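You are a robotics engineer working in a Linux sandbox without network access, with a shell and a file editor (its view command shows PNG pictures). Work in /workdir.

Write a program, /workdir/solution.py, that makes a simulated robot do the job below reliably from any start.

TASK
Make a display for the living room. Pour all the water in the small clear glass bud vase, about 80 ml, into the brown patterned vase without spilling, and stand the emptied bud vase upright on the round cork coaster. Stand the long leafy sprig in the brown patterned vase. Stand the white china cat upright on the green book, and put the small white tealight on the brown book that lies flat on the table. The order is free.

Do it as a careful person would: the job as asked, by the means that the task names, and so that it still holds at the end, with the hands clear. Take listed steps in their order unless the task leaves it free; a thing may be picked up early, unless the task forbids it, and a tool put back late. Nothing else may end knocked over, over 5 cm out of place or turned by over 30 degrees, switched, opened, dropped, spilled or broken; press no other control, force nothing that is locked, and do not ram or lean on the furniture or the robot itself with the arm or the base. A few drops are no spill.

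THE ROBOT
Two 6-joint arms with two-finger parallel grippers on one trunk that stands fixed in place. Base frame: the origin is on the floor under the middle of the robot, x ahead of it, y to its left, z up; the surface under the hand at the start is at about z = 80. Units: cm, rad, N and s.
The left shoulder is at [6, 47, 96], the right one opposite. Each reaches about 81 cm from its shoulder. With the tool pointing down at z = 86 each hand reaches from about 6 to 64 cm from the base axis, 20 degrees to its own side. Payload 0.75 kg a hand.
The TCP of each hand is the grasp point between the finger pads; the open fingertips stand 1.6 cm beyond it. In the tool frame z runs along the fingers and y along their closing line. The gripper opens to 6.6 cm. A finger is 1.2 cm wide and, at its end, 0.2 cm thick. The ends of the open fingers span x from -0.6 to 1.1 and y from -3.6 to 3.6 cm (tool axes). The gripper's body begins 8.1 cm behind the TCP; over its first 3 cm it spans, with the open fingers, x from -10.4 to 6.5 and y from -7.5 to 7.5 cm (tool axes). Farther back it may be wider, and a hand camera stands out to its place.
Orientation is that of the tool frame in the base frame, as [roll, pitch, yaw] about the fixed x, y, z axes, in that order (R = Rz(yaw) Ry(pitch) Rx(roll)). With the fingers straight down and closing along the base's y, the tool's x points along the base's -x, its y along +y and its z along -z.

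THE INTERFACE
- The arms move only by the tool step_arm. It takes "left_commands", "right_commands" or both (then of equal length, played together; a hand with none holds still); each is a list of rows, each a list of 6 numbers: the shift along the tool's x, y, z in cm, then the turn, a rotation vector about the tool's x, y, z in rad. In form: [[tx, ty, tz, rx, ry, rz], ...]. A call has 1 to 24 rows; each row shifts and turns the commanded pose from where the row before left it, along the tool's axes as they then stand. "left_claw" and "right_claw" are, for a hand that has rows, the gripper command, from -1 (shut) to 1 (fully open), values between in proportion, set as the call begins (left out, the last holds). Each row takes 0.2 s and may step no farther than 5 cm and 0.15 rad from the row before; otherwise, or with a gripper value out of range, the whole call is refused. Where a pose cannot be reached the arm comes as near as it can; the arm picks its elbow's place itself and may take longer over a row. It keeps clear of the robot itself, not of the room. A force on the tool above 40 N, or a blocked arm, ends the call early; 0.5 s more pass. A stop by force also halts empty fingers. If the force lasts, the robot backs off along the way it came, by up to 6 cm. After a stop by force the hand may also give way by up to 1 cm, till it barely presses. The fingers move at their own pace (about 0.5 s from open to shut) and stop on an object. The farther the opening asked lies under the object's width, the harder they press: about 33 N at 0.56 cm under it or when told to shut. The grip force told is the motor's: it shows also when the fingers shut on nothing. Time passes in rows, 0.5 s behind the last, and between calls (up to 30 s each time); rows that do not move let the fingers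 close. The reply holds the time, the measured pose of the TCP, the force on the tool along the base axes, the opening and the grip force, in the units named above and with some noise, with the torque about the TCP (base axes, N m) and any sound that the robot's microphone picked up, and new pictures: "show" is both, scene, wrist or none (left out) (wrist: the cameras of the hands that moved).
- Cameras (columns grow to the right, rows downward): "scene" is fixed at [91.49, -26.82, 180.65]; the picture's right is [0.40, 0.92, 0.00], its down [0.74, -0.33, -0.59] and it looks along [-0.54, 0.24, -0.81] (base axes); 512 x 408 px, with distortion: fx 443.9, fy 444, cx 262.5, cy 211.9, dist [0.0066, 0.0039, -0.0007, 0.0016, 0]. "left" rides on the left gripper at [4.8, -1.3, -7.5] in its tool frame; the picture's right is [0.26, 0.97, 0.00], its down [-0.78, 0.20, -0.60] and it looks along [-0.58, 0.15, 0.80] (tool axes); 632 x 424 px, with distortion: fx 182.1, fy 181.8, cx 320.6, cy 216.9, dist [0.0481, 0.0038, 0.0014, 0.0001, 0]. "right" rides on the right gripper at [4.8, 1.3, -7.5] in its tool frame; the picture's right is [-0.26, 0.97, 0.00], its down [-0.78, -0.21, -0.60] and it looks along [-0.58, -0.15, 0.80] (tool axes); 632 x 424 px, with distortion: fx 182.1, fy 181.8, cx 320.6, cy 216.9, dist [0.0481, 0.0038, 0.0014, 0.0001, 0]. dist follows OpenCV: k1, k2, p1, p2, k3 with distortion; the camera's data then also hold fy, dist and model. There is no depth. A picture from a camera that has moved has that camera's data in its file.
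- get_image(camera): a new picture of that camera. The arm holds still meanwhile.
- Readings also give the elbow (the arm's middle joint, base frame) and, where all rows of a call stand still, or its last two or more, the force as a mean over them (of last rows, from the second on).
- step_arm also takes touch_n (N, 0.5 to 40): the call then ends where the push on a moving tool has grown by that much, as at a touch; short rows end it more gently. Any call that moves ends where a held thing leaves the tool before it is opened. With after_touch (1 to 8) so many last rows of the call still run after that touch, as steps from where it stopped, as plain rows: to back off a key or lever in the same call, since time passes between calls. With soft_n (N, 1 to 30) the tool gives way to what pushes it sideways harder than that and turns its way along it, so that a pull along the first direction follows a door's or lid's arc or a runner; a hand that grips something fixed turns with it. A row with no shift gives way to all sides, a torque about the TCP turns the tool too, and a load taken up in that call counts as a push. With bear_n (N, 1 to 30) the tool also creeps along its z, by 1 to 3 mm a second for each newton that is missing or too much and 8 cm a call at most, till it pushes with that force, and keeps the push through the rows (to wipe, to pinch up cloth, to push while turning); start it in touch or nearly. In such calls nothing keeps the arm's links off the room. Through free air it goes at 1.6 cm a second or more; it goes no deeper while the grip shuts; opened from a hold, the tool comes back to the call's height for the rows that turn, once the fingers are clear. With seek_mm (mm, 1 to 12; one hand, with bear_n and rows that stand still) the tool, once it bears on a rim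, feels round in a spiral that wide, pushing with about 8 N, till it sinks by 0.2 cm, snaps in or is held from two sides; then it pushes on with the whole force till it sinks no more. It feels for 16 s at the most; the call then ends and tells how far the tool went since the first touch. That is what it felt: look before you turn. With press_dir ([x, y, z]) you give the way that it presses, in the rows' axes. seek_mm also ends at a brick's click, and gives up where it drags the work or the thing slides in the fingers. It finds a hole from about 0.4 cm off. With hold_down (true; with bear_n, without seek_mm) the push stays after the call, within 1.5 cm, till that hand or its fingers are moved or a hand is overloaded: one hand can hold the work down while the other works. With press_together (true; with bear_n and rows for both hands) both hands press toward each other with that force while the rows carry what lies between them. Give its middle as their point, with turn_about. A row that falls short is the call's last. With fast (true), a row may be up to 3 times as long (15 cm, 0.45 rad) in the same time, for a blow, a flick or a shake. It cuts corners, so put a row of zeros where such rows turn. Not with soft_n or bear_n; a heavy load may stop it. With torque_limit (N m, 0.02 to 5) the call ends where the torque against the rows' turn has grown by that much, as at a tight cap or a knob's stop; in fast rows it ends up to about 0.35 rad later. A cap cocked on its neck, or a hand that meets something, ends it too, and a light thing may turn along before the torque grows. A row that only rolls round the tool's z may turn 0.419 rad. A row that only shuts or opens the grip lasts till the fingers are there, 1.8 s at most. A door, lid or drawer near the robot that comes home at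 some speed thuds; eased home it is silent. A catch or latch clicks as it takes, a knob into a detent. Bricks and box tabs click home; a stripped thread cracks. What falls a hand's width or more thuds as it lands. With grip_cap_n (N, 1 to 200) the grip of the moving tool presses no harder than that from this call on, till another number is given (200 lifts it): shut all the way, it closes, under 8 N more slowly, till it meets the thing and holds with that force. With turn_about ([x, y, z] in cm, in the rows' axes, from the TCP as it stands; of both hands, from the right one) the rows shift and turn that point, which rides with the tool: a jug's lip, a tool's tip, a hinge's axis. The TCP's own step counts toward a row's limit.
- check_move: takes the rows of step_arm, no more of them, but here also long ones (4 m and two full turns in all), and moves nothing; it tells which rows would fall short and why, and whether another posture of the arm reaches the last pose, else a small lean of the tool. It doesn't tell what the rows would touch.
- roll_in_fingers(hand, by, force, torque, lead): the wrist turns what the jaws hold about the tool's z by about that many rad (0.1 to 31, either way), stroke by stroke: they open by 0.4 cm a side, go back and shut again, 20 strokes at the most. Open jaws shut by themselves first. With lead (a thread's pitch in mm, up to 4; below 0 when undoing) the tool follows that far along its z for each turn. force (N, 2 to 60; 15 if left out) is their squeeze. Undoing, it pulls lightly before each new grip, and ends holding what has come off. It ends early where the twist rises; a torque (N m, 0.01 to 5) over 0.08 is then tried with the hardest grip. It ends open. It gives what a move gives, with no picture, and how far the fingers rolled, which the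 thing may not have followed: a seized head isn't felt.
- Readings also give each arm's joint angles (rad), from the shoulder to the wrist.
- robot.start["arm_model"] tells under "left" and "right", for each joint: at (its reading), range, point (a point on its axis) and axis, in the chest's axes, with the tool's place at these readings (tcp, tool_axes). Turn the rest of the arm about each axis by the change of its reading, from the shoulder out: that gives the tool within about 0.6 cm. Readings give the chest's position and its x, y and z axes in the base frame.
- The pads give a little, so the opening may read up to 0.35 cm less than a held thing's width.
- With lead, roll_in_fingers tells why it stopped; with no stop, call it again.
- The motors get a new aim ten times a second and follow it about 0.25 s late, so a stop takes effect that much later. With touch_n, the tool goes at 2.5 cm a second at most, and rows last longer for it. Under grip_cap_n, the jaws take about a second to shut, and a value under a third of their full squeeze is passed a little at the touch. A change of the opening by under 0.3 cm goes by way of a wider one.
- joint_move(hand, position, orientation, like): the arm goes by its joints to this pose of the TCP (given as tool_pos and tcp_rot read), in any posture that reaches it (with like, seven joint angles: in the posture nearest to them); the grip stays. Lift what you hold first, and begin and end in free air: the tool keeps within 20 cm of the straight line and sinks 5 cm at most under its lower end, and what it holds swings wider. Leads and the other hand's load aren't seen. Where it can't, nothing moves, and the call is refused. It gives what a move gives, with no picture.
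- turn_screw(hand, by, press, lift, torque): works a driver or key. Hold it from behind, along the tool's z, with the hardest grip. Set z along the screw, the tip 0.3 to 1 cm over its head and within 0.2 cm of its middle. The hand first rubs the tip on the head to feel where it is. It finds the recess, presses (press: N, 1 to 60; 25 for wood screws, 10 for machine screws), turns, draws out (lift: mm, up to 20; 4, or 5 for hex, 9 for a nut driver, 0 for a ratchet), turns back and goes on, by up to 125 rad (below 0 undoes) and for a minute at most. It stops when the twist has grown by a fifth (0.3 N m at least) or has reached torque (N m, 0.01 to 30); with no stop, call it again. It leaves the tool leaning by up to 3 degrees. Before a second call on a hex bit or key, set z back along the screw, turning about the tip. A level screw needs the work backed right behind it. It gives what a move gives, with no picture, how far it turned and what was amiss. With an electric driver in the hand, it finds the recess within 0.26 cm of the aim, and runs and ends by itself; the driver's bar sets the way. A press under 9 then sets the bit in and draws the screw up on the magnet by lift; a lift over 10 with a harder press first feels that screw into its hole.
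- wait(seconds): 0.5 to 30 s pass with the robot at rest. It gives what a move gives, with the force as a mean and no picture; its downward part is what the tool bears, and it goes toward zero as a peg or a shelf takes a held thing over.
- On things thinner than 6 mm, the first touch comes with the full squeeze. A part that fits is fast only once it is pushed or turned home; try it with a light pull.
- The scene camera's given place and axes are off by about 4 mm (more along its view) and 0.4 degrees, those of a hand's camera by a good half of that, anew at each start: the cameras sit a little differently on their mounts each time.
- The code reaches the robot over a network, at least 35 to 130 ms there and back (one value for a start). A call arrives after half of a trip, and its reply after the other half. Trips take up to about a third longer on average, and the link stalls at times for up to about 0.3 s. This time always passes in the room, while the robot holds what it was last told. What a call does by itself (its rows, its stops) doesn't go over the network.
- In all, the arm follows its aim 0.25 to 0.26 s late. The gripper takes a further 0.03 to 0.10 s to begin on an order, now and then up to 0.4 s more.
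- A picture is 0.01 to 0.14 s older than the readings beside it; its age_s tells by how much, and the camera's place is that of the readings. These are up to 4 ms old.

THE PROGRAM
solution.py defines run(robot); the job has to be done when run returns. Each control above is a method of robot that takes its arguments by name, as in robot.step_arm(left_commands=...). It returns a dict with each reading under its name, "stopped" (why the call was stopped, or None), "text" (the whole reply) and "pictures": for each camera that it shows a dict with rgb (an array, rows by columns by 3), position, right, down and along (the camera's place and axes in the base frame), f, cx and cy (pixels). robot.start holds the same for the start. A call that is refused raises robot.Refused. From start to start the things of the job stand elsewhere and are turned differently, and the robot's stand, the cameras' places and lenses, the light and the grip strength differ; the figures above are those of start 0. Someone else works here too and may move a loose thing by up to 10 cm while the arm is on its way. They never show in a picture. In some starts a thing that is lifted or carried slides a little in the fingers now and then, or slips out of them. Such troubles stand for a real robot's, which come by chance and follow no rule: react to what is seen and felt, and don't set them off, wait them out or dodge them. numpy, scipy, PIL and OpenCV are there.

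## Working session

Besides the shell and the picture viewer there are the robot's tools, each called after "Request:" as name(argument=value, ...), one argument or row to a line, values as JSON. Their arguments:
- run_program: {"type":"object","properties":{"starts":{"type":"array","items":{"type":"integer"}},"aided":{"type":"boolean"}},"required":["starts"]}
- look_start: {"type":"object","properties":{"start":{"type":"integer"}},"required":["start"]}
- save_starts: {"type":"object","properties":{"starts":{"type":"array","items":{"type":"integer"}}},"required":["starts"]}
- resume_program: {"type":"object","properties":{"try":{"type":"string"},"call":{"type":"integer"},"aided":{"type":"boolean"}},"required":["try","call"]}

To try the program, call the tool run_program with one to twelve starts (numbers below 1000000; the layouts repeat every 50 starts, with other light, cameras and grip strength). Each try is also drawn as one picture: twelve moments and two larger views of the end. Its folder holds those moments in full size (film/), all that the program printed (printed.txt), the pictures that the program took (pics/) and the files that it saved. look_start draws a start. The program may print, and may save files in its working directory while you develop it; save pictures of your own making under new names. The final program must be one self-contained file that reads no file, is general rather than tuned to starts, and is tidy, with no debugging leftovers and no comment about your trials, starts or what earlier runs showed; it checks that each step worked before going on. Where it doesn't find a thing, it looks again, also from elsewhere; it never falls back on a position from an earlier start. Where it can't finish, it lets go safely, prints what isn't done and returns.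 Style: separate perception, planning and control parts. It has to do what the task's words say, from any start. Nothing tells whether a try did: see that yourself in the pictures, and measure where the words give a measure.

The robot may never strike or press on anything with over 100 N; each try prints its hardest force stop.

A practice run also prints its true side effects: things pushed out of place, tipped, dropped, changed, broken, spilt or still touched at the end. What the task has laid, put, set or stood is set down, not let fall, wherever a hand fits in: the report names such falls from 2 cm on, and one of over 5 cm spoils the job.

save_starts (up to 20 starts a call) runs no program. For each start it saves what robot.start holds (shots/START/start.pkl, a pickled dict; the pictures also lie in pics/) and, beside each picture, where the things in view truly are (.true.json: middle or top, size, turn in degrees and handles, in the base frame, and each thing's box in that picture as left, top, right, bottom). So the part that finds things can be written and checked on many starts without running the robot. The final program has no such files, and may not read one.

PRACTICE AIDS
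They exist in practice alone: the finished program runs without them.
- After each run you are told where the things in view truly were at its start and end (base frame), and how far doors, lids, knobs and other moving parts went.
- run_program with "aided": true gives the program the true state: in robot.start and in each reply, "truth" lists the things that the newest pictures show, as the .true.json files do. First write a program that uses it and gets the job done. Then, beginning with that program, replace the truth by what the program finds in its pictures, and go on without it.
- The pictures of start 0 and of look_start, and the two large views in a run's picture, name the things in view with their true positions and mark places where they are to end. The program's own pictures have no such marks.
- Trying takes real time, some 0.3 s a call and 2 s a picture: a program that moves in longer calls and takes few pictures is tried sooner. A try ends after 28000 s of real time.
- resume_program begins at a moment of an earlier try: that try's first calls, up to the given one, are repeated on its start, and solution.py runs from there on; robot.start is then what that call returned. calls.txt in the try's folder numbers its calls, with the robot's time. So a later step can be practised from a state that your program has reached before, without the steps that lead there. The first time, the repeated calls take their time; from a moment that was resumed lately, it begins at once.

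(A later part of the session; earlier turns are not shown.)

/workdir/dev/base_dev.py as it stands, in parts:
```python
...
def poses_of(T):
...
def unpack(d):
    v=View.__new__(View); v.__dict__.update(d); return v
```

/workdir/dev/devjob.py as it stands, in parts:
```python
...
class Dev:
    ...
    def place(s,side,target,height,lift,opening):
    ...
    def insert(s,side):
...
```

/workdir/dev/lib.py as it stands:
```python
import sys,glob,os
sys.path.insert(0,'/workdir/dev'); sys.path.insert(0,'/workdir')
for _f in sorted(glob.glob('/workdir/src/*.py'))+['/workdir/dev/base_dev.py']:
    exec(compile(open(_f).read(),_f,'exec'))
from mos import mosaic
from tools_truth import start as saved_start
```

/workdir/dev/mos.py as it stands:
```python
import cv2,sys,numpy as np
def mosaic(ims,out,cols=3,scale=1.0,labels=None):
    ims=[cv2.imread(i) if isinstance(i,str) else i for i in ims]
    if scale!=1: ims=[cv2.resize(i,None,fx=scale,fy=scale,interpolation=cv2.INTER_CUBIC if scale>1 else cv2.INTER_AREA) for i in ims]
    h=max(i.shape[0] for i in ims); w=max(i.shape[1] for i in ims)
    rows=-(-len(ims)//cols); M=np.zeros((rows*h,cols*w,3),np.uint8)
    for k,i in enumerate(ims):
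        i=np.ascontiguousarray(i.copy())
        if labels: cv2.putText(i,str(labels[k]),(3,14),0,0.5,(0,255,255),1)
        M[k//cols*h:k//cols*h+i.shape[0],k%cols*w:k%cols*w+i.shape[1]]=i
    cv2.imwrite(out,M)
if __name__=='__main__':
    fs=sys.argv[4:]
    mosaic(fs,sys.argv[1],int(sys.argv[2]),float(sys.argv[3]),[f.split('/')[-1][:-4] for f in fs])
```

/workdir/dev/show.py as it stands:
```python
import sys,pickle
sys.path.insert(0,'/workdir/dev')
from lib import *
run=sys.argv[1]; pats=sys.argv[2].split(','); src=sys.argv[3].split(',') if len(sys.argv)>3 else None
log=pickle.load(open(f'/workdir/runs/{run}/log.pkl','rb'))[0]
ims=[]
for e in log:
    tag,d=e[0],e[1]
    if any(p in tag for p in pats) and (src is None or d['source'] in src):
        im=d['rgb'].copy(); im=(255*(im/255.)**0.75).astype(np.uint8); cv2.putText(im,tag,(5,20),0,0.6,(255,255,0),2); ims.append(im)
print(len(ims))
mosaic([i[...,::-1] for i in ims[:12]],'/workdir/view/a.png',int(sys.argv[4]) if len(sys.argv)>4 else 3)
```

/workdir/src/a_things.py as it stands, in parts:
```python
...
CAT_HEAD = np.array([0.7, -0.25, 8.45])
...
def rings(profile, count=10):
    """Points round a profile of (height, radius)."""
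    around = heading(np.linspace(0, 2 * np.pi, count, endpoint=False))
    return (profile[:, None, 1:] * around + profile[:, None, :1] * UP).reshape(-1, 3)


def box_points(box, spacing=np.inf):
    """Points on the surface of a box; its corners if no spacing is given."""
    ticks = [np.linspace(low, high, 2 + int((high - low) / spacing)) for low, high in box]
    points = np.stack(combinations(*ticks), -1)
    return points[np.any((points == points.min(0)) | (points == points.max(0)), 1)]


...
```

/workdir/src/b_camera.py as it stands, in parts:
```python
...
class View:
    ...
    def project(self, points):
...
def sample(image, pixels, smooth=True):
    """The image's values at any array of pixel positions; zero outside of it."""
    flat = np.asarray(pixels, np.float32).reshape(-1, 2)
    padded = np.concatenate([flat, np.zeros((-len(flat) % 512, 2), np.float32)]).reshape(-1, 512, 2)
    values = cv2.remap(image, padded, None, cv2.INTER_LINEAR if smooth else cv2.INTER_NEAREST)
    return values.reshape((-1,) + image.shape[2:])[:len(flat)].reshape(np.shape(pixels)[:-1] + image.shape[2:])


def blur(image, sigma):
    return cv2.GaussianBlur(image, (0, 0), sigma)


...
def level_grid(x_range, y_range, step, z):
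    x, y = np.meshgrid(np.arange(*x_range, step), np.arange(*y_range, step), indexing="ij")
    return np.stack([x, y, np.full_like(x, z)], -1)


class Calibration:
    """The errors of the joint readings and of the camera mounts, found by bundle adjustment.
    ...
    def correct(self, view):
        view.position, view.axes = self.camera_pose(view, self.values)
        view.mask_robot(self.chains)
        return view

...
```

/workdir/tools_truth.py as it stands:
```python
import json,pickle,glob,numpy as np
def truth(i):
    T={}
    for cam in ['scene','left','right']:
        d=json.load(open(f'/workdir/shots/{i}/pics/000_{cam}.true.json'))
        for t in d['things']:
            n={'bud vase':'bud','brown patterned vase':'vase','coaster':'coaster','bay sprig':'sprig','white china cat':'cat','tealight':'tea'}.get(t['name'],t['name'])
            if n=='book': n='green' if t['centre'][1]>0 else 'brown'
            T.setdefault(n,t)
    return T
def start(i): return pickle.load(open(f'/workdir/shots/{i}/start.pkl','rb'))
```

View /workdir/start0/pics/000_scene.png

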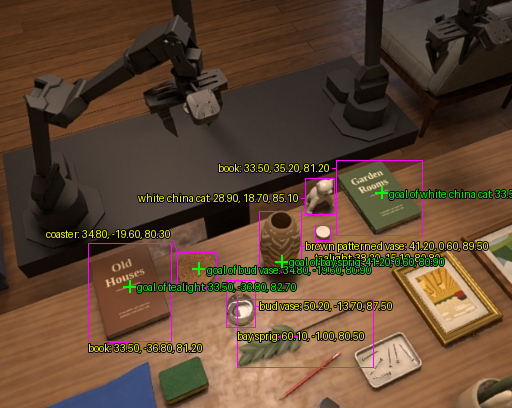

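```bash
cd /workdir && ls runs && ls runs/010_start0 runs/010_start0/pics | head -40 && cat runs/010_start0/printed.txt | cut -c1-220 | head -70 && python3 dev/show.py 010_start0 "pre" right,left 3
```

```text
003_start0
004_start0
004_start2
004_start3
004_start5
005_start3
005_start9
006_start3
006_start9
007_start3
007_start9
008_start3
008_start9
009_start5
009_start9
010_start0
010_start1
010_start11
010_start13
010_start15
010_start16
010_start2
010_start3
010_start4
010_start6
010_start7
010_start8
runs/010_start0:
calls.txt
film
film.png
log.pkl
log.pkl.seen
pics
printed.txt
solution.py

runs/010_start0/pics:
000_left.json
000_left.png
000_right.json
000_right.png
000_scene.json
000_scene.png
006_scene.json
006_scene.png
010_right.json
010_right.png
016_right.json
016_right.png
020_right.json
020_right.png
023_right.json
023_right.png
025_right.json
025_right.png
028_right.json
028_right.png
032_right.json
032_right.png
036_right.json
036_right.png
042_left.json
042_left.png
048_left.json
048_left.png
052_left.json
calib True
cat grasp 0.04 q [-0.85  0.08  1.88 -0.07  1.21  0.69]
  shut: t 152.8 open 3.88 grip 32.9 err [-0.08  0.02 -0.05] | cat [28.2, 18.7, 85.3] tilt 4 yaw 89.0 in tool [-0.36 -0.88  3.5 ]
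  lifted: t 155.1 open 3.88 grip 32.6 err [-0.12  0.02 -0.03] | cat [28.1, 18.7, 89.7] tilt 4 yaw 89.0 in tool [-0.36 -0.94  3.61]
  above: t 159.1 open 3.88 grip 32.8 err [0.11 0.12 0.16] | cat [32.8, 35.0, 89.8] tilt 4 yaw 160.0 in tool [ 0.32 -0.78  3.55]
  down: t 163.9 open 3.87 grip 32.3 err [0.03 0.08 0.25] | cat [32.7, 35.0, 87.7] tilt 4 yaw 160.0 in tool [ 0.34 -0.76  3.54]
  left: t 169.5 open 5.96 grip 0.1 err [-0.2  -0.06  0.03] | cat [32.7, 34.9, 87.5] tilt 0 yaw 160.0 in tool [ 0.1  -0.71  9.72]
  MOVED cat [32.8 35.  84.5] [32.7 34.9 82.4]
tealight grasp 1.82 q [ 1.23  0.99  0.8  -0.66  0.79  1.03]
  MOVED tealight [38.2 15.1 80. ] [34.5  9.1 80. ]
tealight grasp 1.11 q [ 1.27  0.88  0.95 -0.62  1.07  1.31]
  MOVED tealight [34.5  9.1 80. ] [33.6  7.5 80. ]
tealight grasp 0.94 q [ 1.25  0.82  1.02 -0.52  1.07  1.26]
  shut: t 192.7 open 3.63 grip 33.0 err [ 0.07 -0.11  0.01] | tealight [33.7, 7.2, 80.9] tilt 0 yaw -90.0 in tool [ 0.41 -0.19  0.95]
  lifted: t 195.0 open 3.63 grip 33.4 err [ 0.   -0.1   0.16] | tealight [33.6, 7.2, 85.4] tilt 0 yaw -90.0 in tool [ 0.51 -0.19  1.06]
  above: t 205.6 open 3.67 grip 32.8 err [ 0.17 -0.06  0.15] | tealight [33.2, -36.8, 85.5] tilt 0 yaw 52.0 in tool [0.01 0.28 1.11]
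  down: t 209.7 open 3.67 grip 33.5 err [ 0.04 -0.07  0.09] | tealight [33.1, -36.8, 83.2] tilt 0 yaw 51.0 in tool [0.06 0.26 1.13]
  left: t 216.1 open 5.54 grip 0.1 err [ 0.18 -0.13 -0.05] | tealight [33.1, -36.8, 83.2] tilt 0 yaw 51.0 in tool [2.97 0.24 6.46]
  MOVED tealight [ 33.2 -36.8  84.6] [ 33.1 -36.8  82.4]
bud vase grasp 0.21 q [ 0.65  0.27  2.33 -0.01 -0.77  0.04]
  shut: t 231.6 open 1.7 grip 32.9 err [ 0.08 -0.03 -0.08] | bud vase [50.2, -13.7, 87.5] tilt 0 yaw -172.0 in tool [2.91 0.06 0.65]
  lifted: t 233.7 open 1.7 grip 33.0 err [ 0.06 -0.18 -0.43] | bud vase [50.2, -13.8, 90.7] tilt 1 yaw -172.0 in tool [2.85 0.1  0.69]
pour 1.1626731088333724 (-1, np.float64(-1.0471975511965976), np.float64(0.5164274692535398), np.float64(1.7612869262695314))
  pour0: t 242.7 open 1.7 grip 33.0 err [-0.1  -0.11 -0.46] | bud vase [39.7, -11.9, 92.4] tilt 2 yaw 145.0 in tool [ 3.02 -0.26  0.77]
  pour 74: t 247.1 open 1.7 grip 33.2 err [ 0.11 -0.07 -0.12] | bud vase [40.4, -8.2, 99.0] tilt 74 yaw 164.0 in tool [3.15 0.03 0.83]
  pour 96: t 249.9 open 1.7 grip 32.9 err [ 0.07 -0.04 -0.12] | bud vase [40.4, -7.7, 101.5] tilt 95 yaw 176.0 in tool [3.11 0.14 0.78]
  pour 116: t 252.6 open 1.65 grip 33.1 err [ 0.02 -0.06 -0.16] | bud vase [40.5, -6.4, 103.9] tilt 116 yaw -173.0 in tool [3.09 0.16 0.78]
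  pour 142: t 255.8 open 1.64 grip 33.1 err [-0.03  0.14 -0.16] | bud vase [40.8, -3.3, 106.1] tilt 142 yaw -163.0 in tool [2.93 0.2  0.73]
  back: t 267.2 open 1.64 grip 32.9 err [-0.05  0.05 -0.1 ] | bud vase [39.8, -11.8, 92.8] tilt 0 yaw 145.0 in tool [ 2.99 -0.29  0.76]
  above: t 270.0 open 1.64 grip 33.3 err [-0.01  0.03 -0.17] | bud vase [34.7, -20.1, 90.4] tilt 1 yaw 101.0 in tool [ 2.84 -0.34  1.01]
  down: t 275.1 open 1.64 grip 33.3 err [-0.03 -0.05  0.22] | bud vase [34.7, -20.2, 88.1] tilt 0 yaw 100.0 in tool [ 2.83 -0.34  1.01]
  left: t 280.6 open 4.99 grip 0.1 err [ 0.09 -0.02  0.02] | bud vase [34.8, -20.2, 88.1] tilt 0 yaw 100.0 in tool [ 3.78 -0.42  7.29]
  MOVED bud vase [ 34.7 -20.1  82.9] [ 34.8 -20.2  80.6]
sprig grasp 2.54 q [ 0.63  1.11  0.58  0.39  0.86 -1.18]
  shut: t 299.1 open 0.47 grip 32.7 err [ 0.24 -0.09  0.31] | sprig [60.6, -1.0, 80.5] tilt 90 yaw -1.0 in tool [0.95 0.12 1.27]
  lifted: t 301.9 open 0.47 grip 32.9 err [ 0.2  -0.19 -0.06] | sprig [60.5, -1.1, 86.2] tilt 89 yaw -1.0 in tool [0.98 0.2  1.33]
insert 0.20041364512730048 (np.float64(-0.2617993877991494), np.float64(0.0)) 16.897834098312682
  above: t 313.6 open 0.47 grip 33.1 err [0.21 0.03 0.18] | sprig [40.6, 1.0, 118.9] tilt 1 yaw 109.0 in tool [ 0.58 -0.4   1.24]
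  down: t 320.5 open 0.47 grip 32.8 err [0.09 0.36 0.04] | sprig [40.6, 1.2, 99.9] tilt 1 yaw 109.0 in tool [ 0.62 -0.23  1.23]
  left: t 326.4 open 3.05 grip 0.1 err [0.11 0.13 0.  ] | sprig [39.4, -0.2, 98.5] tilt 8 yaw 88.0 in tool [-1.81  0.08  7.38]



                                                                                                                                                                                                                            
6
```

View /workdir/view/a.png

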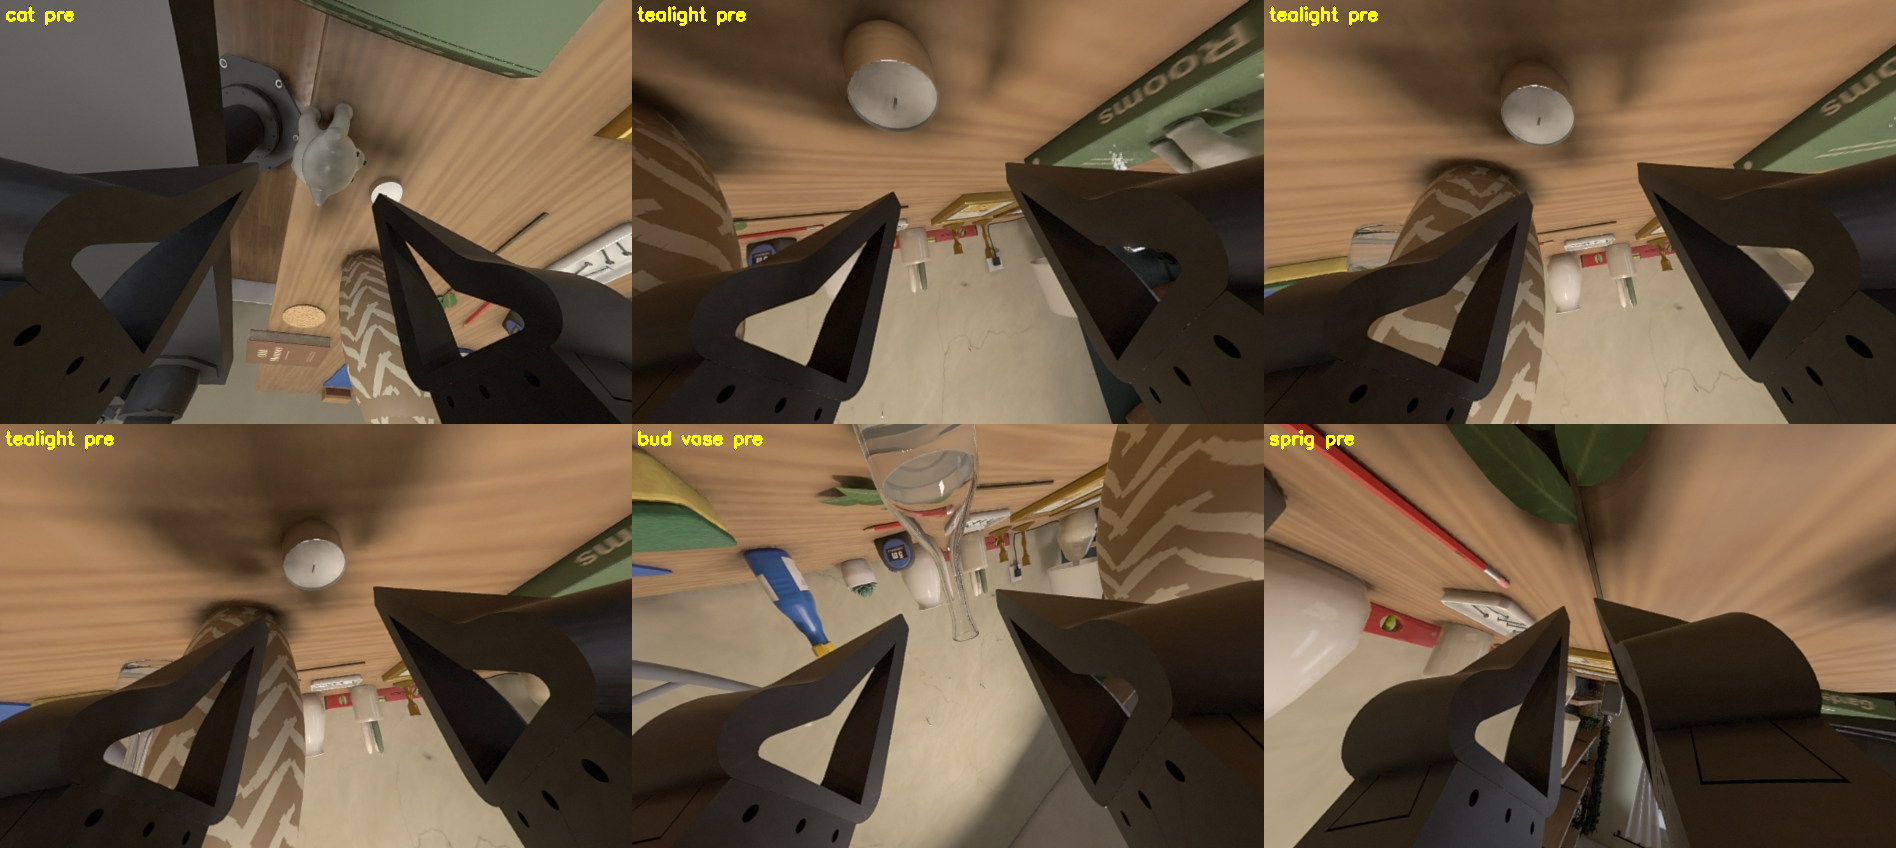

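```bash
cd /workdir && python3 - <<'E'
import sys; sys.path.insert(0,'dev')
from lib import *
log=pickle.load(open('runs/010_start0/log.pkl','rb'))[0]
ims=[(255*(d['rgb']/255.)**0.75).astype(np.uint8)[...,::-1] for t,d,T in log if t=='survey']
mosaic(ims[1:13],'view/b.png',3)
print([ (t,d['source']) for t,d,T in log])
import pprint; pprint.pprint(log[0][2],width=220,compact=True,sort_dicts=False)
E
```

```text
[('survey', 'scene'), ('survey', 'right'), ('survey', 'right'), ('survey', 'right'), ('survey', 'right'), ('survey', 'right'), ('survey', 'right'), ('survey', 'right'), ('survey', 'right'), ('survey', 'left'), ('survey', 'left'), ('survey', 'left'), ('survey', 'left'), ('survey', 'left'), ('survey', 'left'), ('survey', 'left'), ('survey', 'left'), ('cat pre', 'left'), ('cat pre', 'scene'), ('cat shut', 'left'), ('cat lifted', 'left'), ('cat above', 'left'), ('above', 'scene'), ('cat down', 'left'), ('cat left', 'left'), ('tealight pre', 'right'), ('tealight pre', 'scene'), ('tealight pre', 'right'), ('tealight pre', 'scene'), ('tealight pre', 'right'), ('tealight pre', 'scene'), ('tealight shut', 'right'), ('tealight lifted', 'right'), ('tealight above', 'right'), ('above', 'scene'), ('tealight down', 'right'), ('tealight left', 'right'), ('bud vase pre', 'right'), ('bud vase pre', 'scene'), ('bud vase shut', 'right'), ('bud vase lifted', 'right'), ('pour0', 'right'), ('pour0', 'scene'), ('pour 74', 'right'), ('pour 96', 'right'), ('pour 116', 'right'), ('pour 142', 'right'), ('pour end', 'right'), ('back', 'scene'), ('bud vase above', 'right'), ('above', 'scene'), ('bud vase down', 'right'), ('bud vase left', 'right'), ('sprig pre', 'right'), ('sprig pre', 'scene'), ('sprig shut', 'right'), ('sprig lifted', 'right'), ('sprig above', 'right'), ('above', 'scene'),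 ('sprig down', 'right'), ('down', 'scene'), ('sprig left', 'right'), ('left', 'scene'), ('end', 'scene')]
{'bud vase': {'name': 'bud vase', 'centre': [50.2, -13.7, 87.5], 'size': [6.9, 6.9, 15.0], 'yaw': -172.0, 'tilt': 0, 'foot_top_z': [80.0, 95.0]},
 'vase': {'name': 'brown patterned vase', 'centre': [41.2, 0.6, 89.5], 'size': [9.9, 9.6, 19.0], 'yaw': 103.0, 'tilt': 0, 'foot_top_z': [80.0, 99.0]},
 'coaster': {'name': 'coaster', 'centre': [34.8, -19.6, 80.3], 'size': [10.0, 10.0, 0.6], 'yaw': -23.0, 'tilt': 0, 'foot_top_z': [80.0, 80.6]},
 'sprig': {'name': 'bay sprig', 'centre': [60.1, -1.0, 80.5], 'size': [7.1, 1.2, 36.0], 'yaw': 0.0, 'tilt': 90, 'foot_top_z': [79.6, 81.3]},
 'cat': {'name': 'white china cat', 'centre': [28.9, 18.7, 85.1], 'size': [8.2, 5.1, 10.3], 'yaw': 89.0, 'tilt': 0, 'foot_top_z': [80.0, 90.3]},
 'green book': {'name': 'book', 'centre': [33.5, 35.2, 81.2], 'size': [2.4, 15.0, 21.0], 'yaw': -180.0, 'tilt': 90, 'foot_top_z': [80.0, 82.4]},
 'tealight': {'name': 'tealight', 'centre': [38.2, 15.1, 80.8], 'size': [3.8, 3.8, 1.7], 'yaw': -89.0, 'tilt': 0, 'foot_top_z': [80.0, 81.7]},
 'brown book': {'name': 'book', 'centre': [33.5, -36.8, 81.2], 'size': [2.4, 15.0, 21.0], 'yaw': -180.0, 'tilt': 90, 'foot_top_z': [80.0, 82.4]}}
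```

View /workdir/view/b.png

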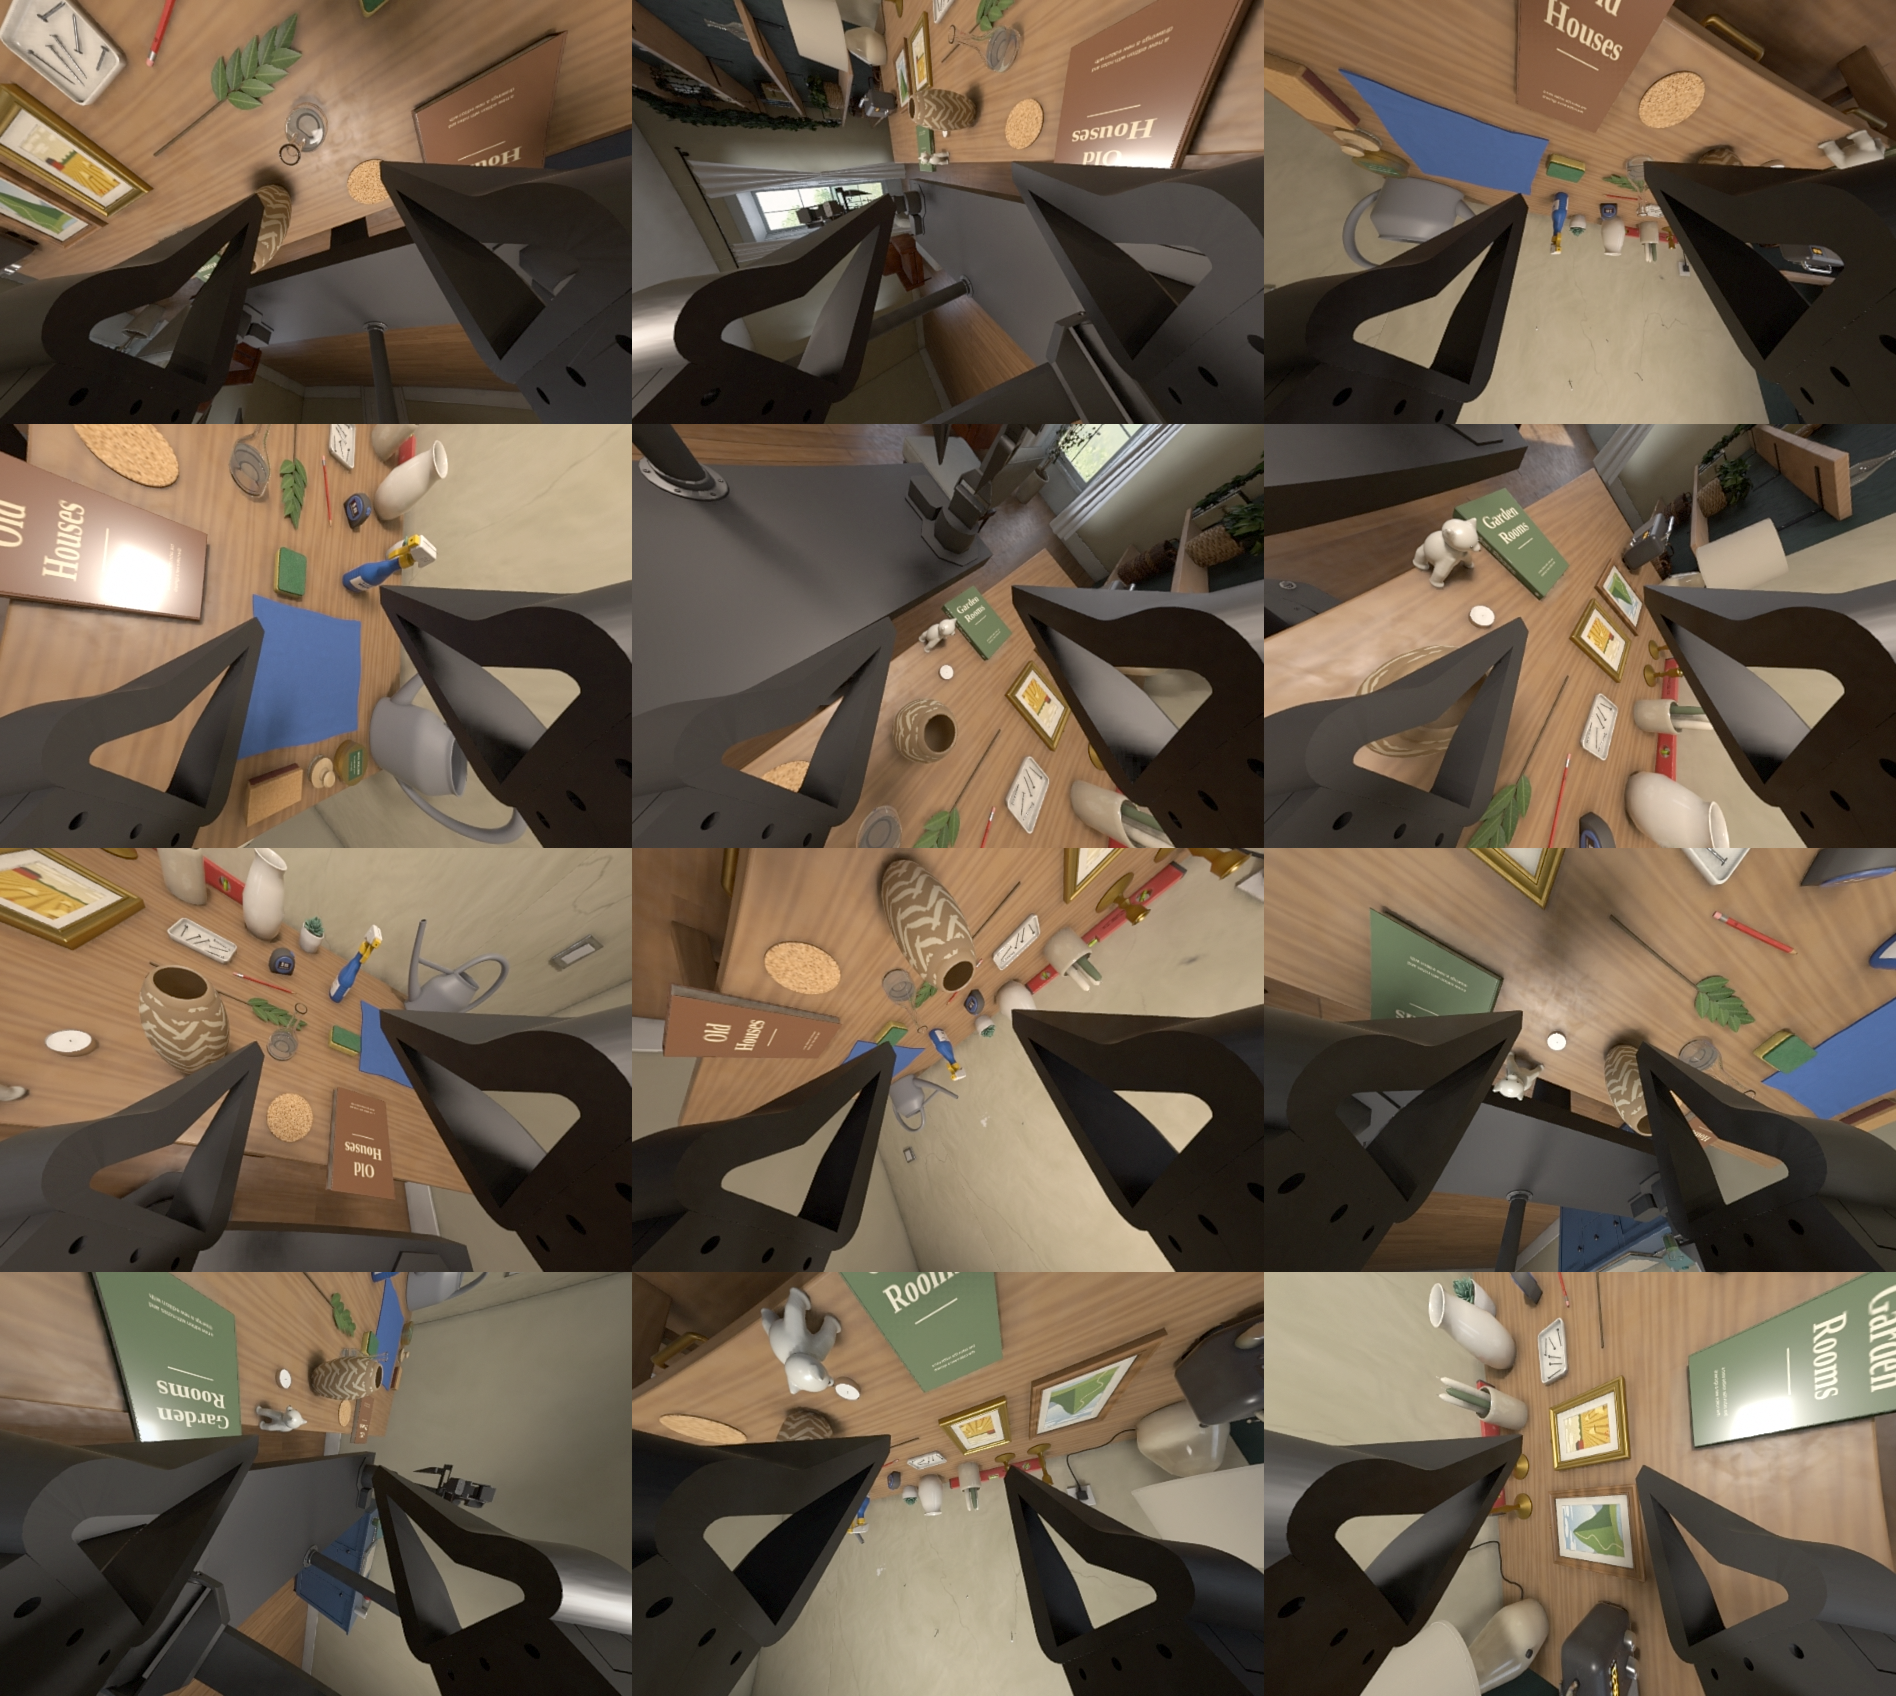

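```bash
cd /workdir && cat > dev/data.py <<'E'
from lib import *
RUNS10=[0,1,2,3,4,6,7,8,11,13,15,16]
def load(run):
    log,values,calls=pickle.load(open(f'/workdir/runs/{run}/log.pkl','rb'))
    cal=Calibration(); cal.values=values
    out=[]
    for tag,d,T in log:
        v=unpack(d); cal.correct(v); out.append((tag,v,T))
    return out,cal,calls
def gamma(im,g=0.75): return (255*(im/255.)**g).astype(np.uint8)
E
cat > dev/p1.py <<'E'
import sys; sys.path.insert(0,'/workdir/dev')
from data import *
def feat(c):
    l=np.log(c.astype(np.float32)+8); return np.stack([l.mean(-1),l[...,0]-l[...,1],l[...,1]-l[...,2]],-1)
S={}
for i in RUNS10:
    L,cal,_=load(f'010_start{i}'); W=poses_of(L[0][2]); row={}
    for tag,v,T in L[:17]:
        F=feat(v.rgb)
        def med(p,mn=0.5):
            px=v.project(p); ok=sample(v.free,px,False)>0
            return np.median(sample(F,px)[ok],0) if ok.mean()>mn else None
        wood=med(level_grid((33,62),(-26,20),1,80).reshape(-1,3),0.1)
        if wood is None: continue
        row.setdefault(v.source,[]).append(wood)
        pts={'tea':W['tealight'].place(rings(np.array([[1.7,1.0]]))),'coaster':W['coaster'].place(rings(np.array([[0.6,3.0]]))),'mouth':W['vase'].place(rings(np.array([[19,1.0]]))),
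         'cat':W['cat'].place(CAT_HEAD+rings(np.array([[0,0.7]]))),'green':W['green book'].place(box_points(((-8,8),(-6,6),(2.4,2.4)),2)),'brown':W['brown book'].place(box_points(((-8,8),(-6,6),(2.4,2.4)),2)),
         'leaf':W['sprig'].place(box_points(((-1.5,1.5),(0,0),(23,30)),1))}
        for n,p in pts.items():
            m=med(p,0.9)
            if m is not None: S.setdefault((n,v.source=='scene'),[]).append(m-wood)
    print(i,{s:(np.mean(r,0).round(2).tolist(),np.std(r,0).round(2).tolist()) for s,r in row.items()})
for k in sorted(S): print(k,len(S[k]),*np.percentile(S[k],[10,50,90],0).T)
E
python3 dev/p1.py | sed 's/0000*[0-9]*//g; s/9999*[0-9]*//g'
```

```text
0 {'scene': ([4.86, 0.31, 0.31], [0.0, 0.0, 0.0]), 'right': ([4.71, 0.31, 0.38], [0.05, 0.00, 0.02]), 'left': ([4.71, 0.27, 0.36], [0.05, 0.00, 0.01])}
1 {'scene': ([4.78, 0.3, 0.34], [0.0, 0.0, 0.0]), 'right': ([4.67, 0.3, 0.4], [0.05, 0.00, 0.01]), 'left': ([4.69, 0.28, 0.37], [0.03, 0.00, 0.01])}
2 {'scene': ([4.78, 0.23, 0.31], [0.0, 0.0, 0.0]), 'right': ([4.61, 0.31, 0.4], [0.05, 0.00, 0.01]), 'left': ([4.82, 0.28, 0.37], [0.05, 0.00, 0.01])}
3 {'scene': ([4.78, 0.23, 0.28], [0.0, 0.0, 0.0]), 'right': ([4.67, 0.3, 0.37], [0.03, 0.01, 0.01]), 'left': ([4.75, 0.31, 0.37], [0.03, 0.00, 0.01])}
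4 {'scene': ([4.65, 0.27, 0.33], [0.0, 0.0, 0.0]), 'right': ([4.61, 0.3, 0.37], [0.02, 0.01, 0.02]), 'left': ([4.65, 0.34, 0.40], [0.03, 0.00, 0.01])}
6 {'scene': ([4.84, 0.25, 0.3], [0.0, 0.0, 0.0]), 'right': ([4.86, 0.28, 0.37], [0.03, 0.00, 0.02]), 'left': ([4.71, 0.34, 0.38], [0.03, 0.00, 0.01])}
7 {'scene': ([4.78, 0.17, 0.25], [0.0, 0.0, 0.0]), 'right': ([4.67, 0.31, 0.4], [0.03, 0.00, 0.01]), 'left': ([4.67, 0.31, 0.37], [0.05, 0.00, 0.01])}
8 {'scene': ([4.63, 0.3, 0.37], [0.0, 0.0, 0.0]), 'right': ([4.67, 0.31, 0.40], [0.05, 0.01, 0.02]), 'left': ([4.6, 0.31, 0.40], [0.05, 0.00, 0.00])}
11 {'scene': ([4.59, 0.57, 0.54], [0.0, 0.0, 0.0]), 'right': ([4.73, 0.3, 0.38], [0.03, 0.01, 0.02]), 'left': ([4.65, 0.31, 0.40], [0.05, 0.00, 0.01])}
13 {'scene': ([4.76, 0.28, 0.37], [0.0, 0.0, 0.0]), 'right': ([4.78, 0.31, 0.4], [0.07, 0.01, 0.01]), 'left': ([4.76, 0.34, 0.4], [0.05, 0.00, 0.01])}
15 {'scene': ([4.6, 0.28, 0.34], [0.0, 0.0, 0.0]), 'right': ([4.71, 0.28, 0.37], [0.05, 0.00, 0.02]), 'left': ([4.63, 0.28, 0.37], [0.05, 0.00, 0.01])}
16 {'scene': ([4.69, 0.31, 0.4], [0.0, 0.0, 0.0]), 'right': ([4.71, 0.33, 0.37], [0.05, 0.01, 0.02]), 'left': ([4.73, 0.31, 0.38], [0.05, 0.01, 0.02])}
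('brown', False) 53 [-0.35 -0.29  0.36] [-0.13  0.13  0.15] [-0.22  0.01  0.04]
('brown', True) 12 [-0.49 -0.31 -0.01] [0.01 0.14 0.21] [-0.11  0.04  0.14]
('cat', False) 102 [0.4  0.6  0.69] [-0.26 -0.24 -0.2 ] [-0.31 -0.27 -0.21]
('cat', True) 12 [0.43 0.53 0.6 ] [-0.23 -0.21 -0.17] [-0.26 -0.22 -0.16]
('coaster', False) 93 [0.28 0.33 0.36] [-0.03 -0.02 -0.  ] [0.02 0.04 0.07]
('coaster', True) 12 [0.16 0.24 0.3 ] [-0.02  0.02  0.06] [0.06 0.12 0.17]
('green', False) 81 [-0.19 -0.14 -0.07] [-0.42 -0.4  -0.37] [-0.06 -0.01  0.01]
('green', True) 12 [-0.32 -0.2  -0.06] [-0.39 -0.36 -0.3 ] [-0.07  0.02  0.08]
('leaf', False) 124 [-0.46 -0.39 -0.28] [-0.45 -0.43 -0.12] [0.03 0.18 0.21]
('leaf', True) 12 [-0.45 -0.37 -0.33] [-0.45 -0.38 -0.32] [0.06 0.14 0.19]
('mouth', False) 108 [-1.21 -1.07 -0.9 ] [0.03 0.06 0.09] [0.1  0.18 0.28]
('mouth', True) 12 [-1.47 -1.31 -1.14] [0.08 0.1  0.16] [0.26 0.34 0.44]
('tea', False) 101 [0.66 0.74 0.77] [-0.27 -0.25 -0.22] [-0.32 -0.31 -0.26]
('tea', True) 12 [0.55 0.65 0.75] [-0.25 -0.21 -0.18] [-0.3  -0.24 -0.18]
```

```bash
cd /workdir && cat > dev/p2.py <<'E'
import sys; sys.path.insert(0,'/workdir/dev')
from data import *
def feat(c):
    l=np.log(blur(c.astype(np.float32),0.7)+8); return np.stack([l.mean(-1),l[...,0]-l[...,1],l[...,1]-l[...,2]],-1)
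def ramp(x,a,b): return np.clip((x-a)/(b-a),0,1)
ims=[]
for i,k in ((0,'cat pre'),(8,'cat pre'),(13,'tealight pre'),(11,'sprig pre'),(8,'survey')):
    L,cal,_=load(f'010_start{i}')
    v=[v for t,v,T in L if t==k and v.source!='scene'][0]
    ws=[]
    for t,u,T in L[:17]:
        if u.source==v.source:
            px=u.project(level_grid((33,62),(-26,20),1,80).reshape(-1,3)); ws.append(sample(feat(u.rgb),px)[sample(u.free,px,False)>0])
    F=feat(v.rgb)-np.median(np.concatenate(ws),0); l,a,b=np.moveaxis(F,-1,0)
    g=lambda x:np.repeat((255*np.clip(x,0,1)).astype(np.uint8)[...,None],3,2)[:260]
    ims+= [gamma(v.rgb)[:260,:,::-1],g(0.5+l/2.5),g(0.3-(a+b)*1.2),g(0.3+(b-a)*1.2)]
mosaic(ims,'view/a.png',4,0.75)
E
python3 dev/p2.py
```

```text
(no output)
```

View /workdir/view/a.png

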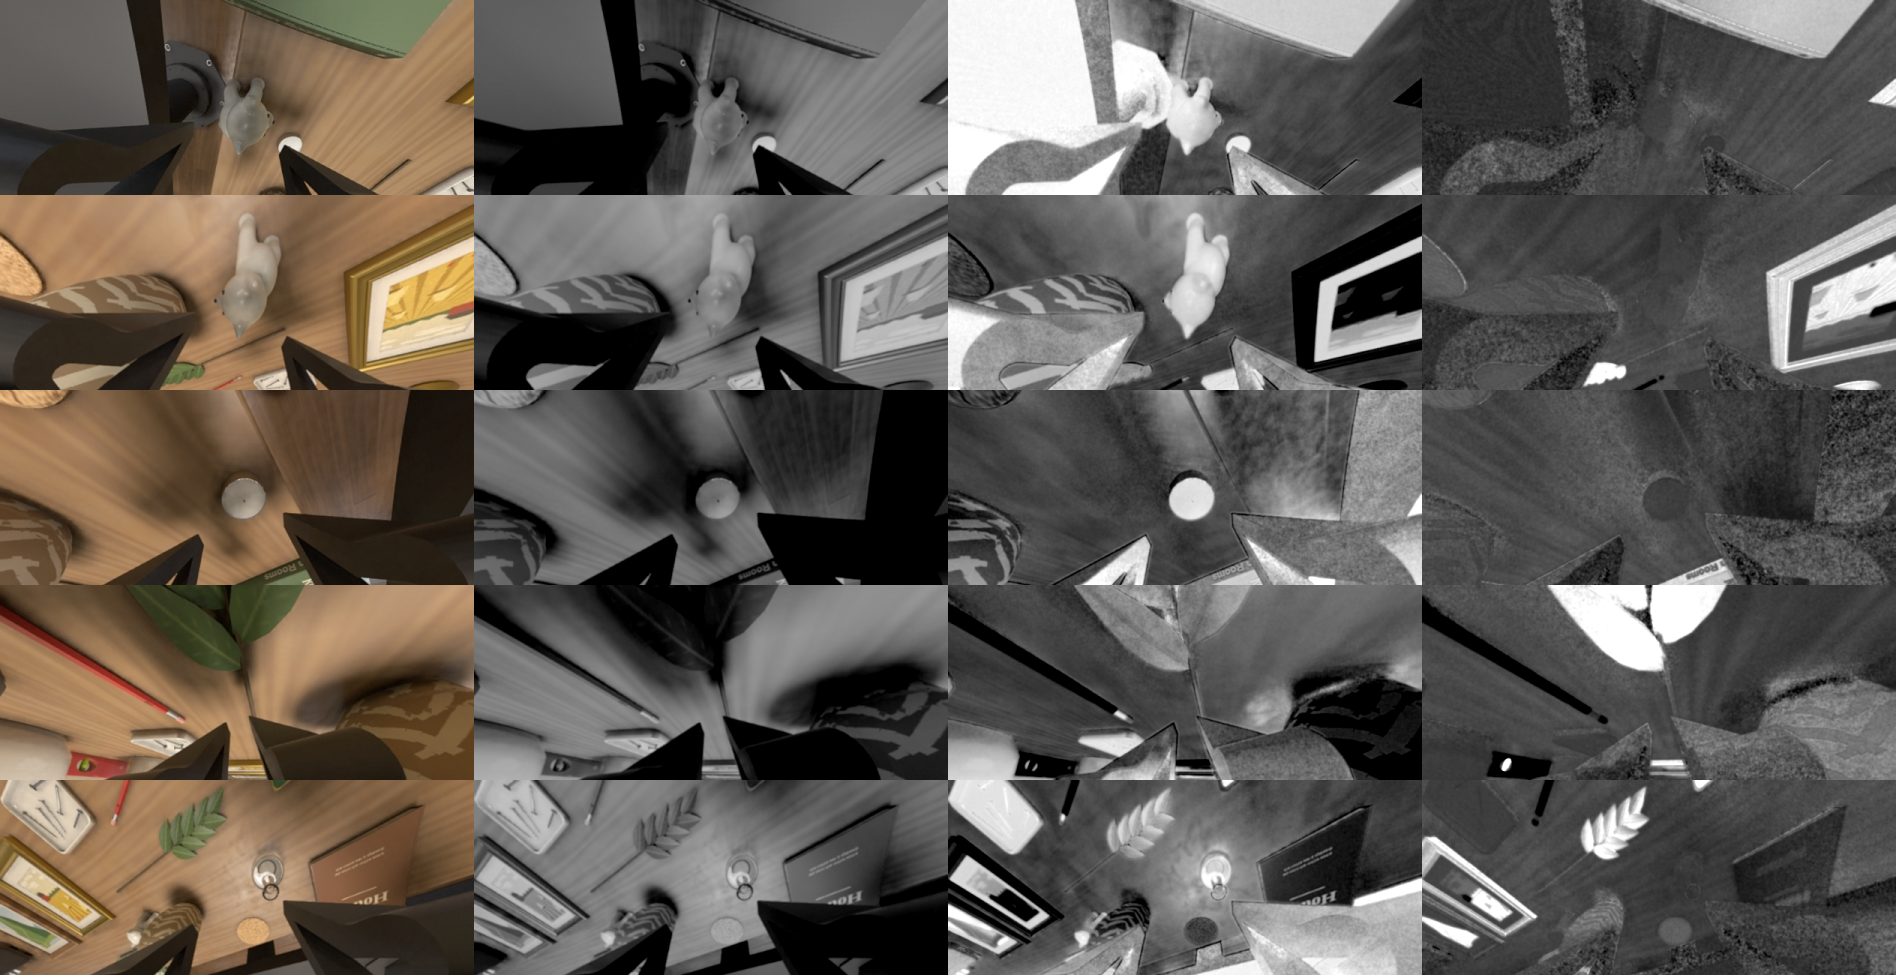

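```bash
cd /workdir && python3 dev/show.py 010_start1 "cat shut,cat above,tealight shut,tealight above,bud vase shut,pour0,pour 74,pour end,bud vase above,sprig lifted,sprig above,sprig left" right,left 3
```

```text
12
```

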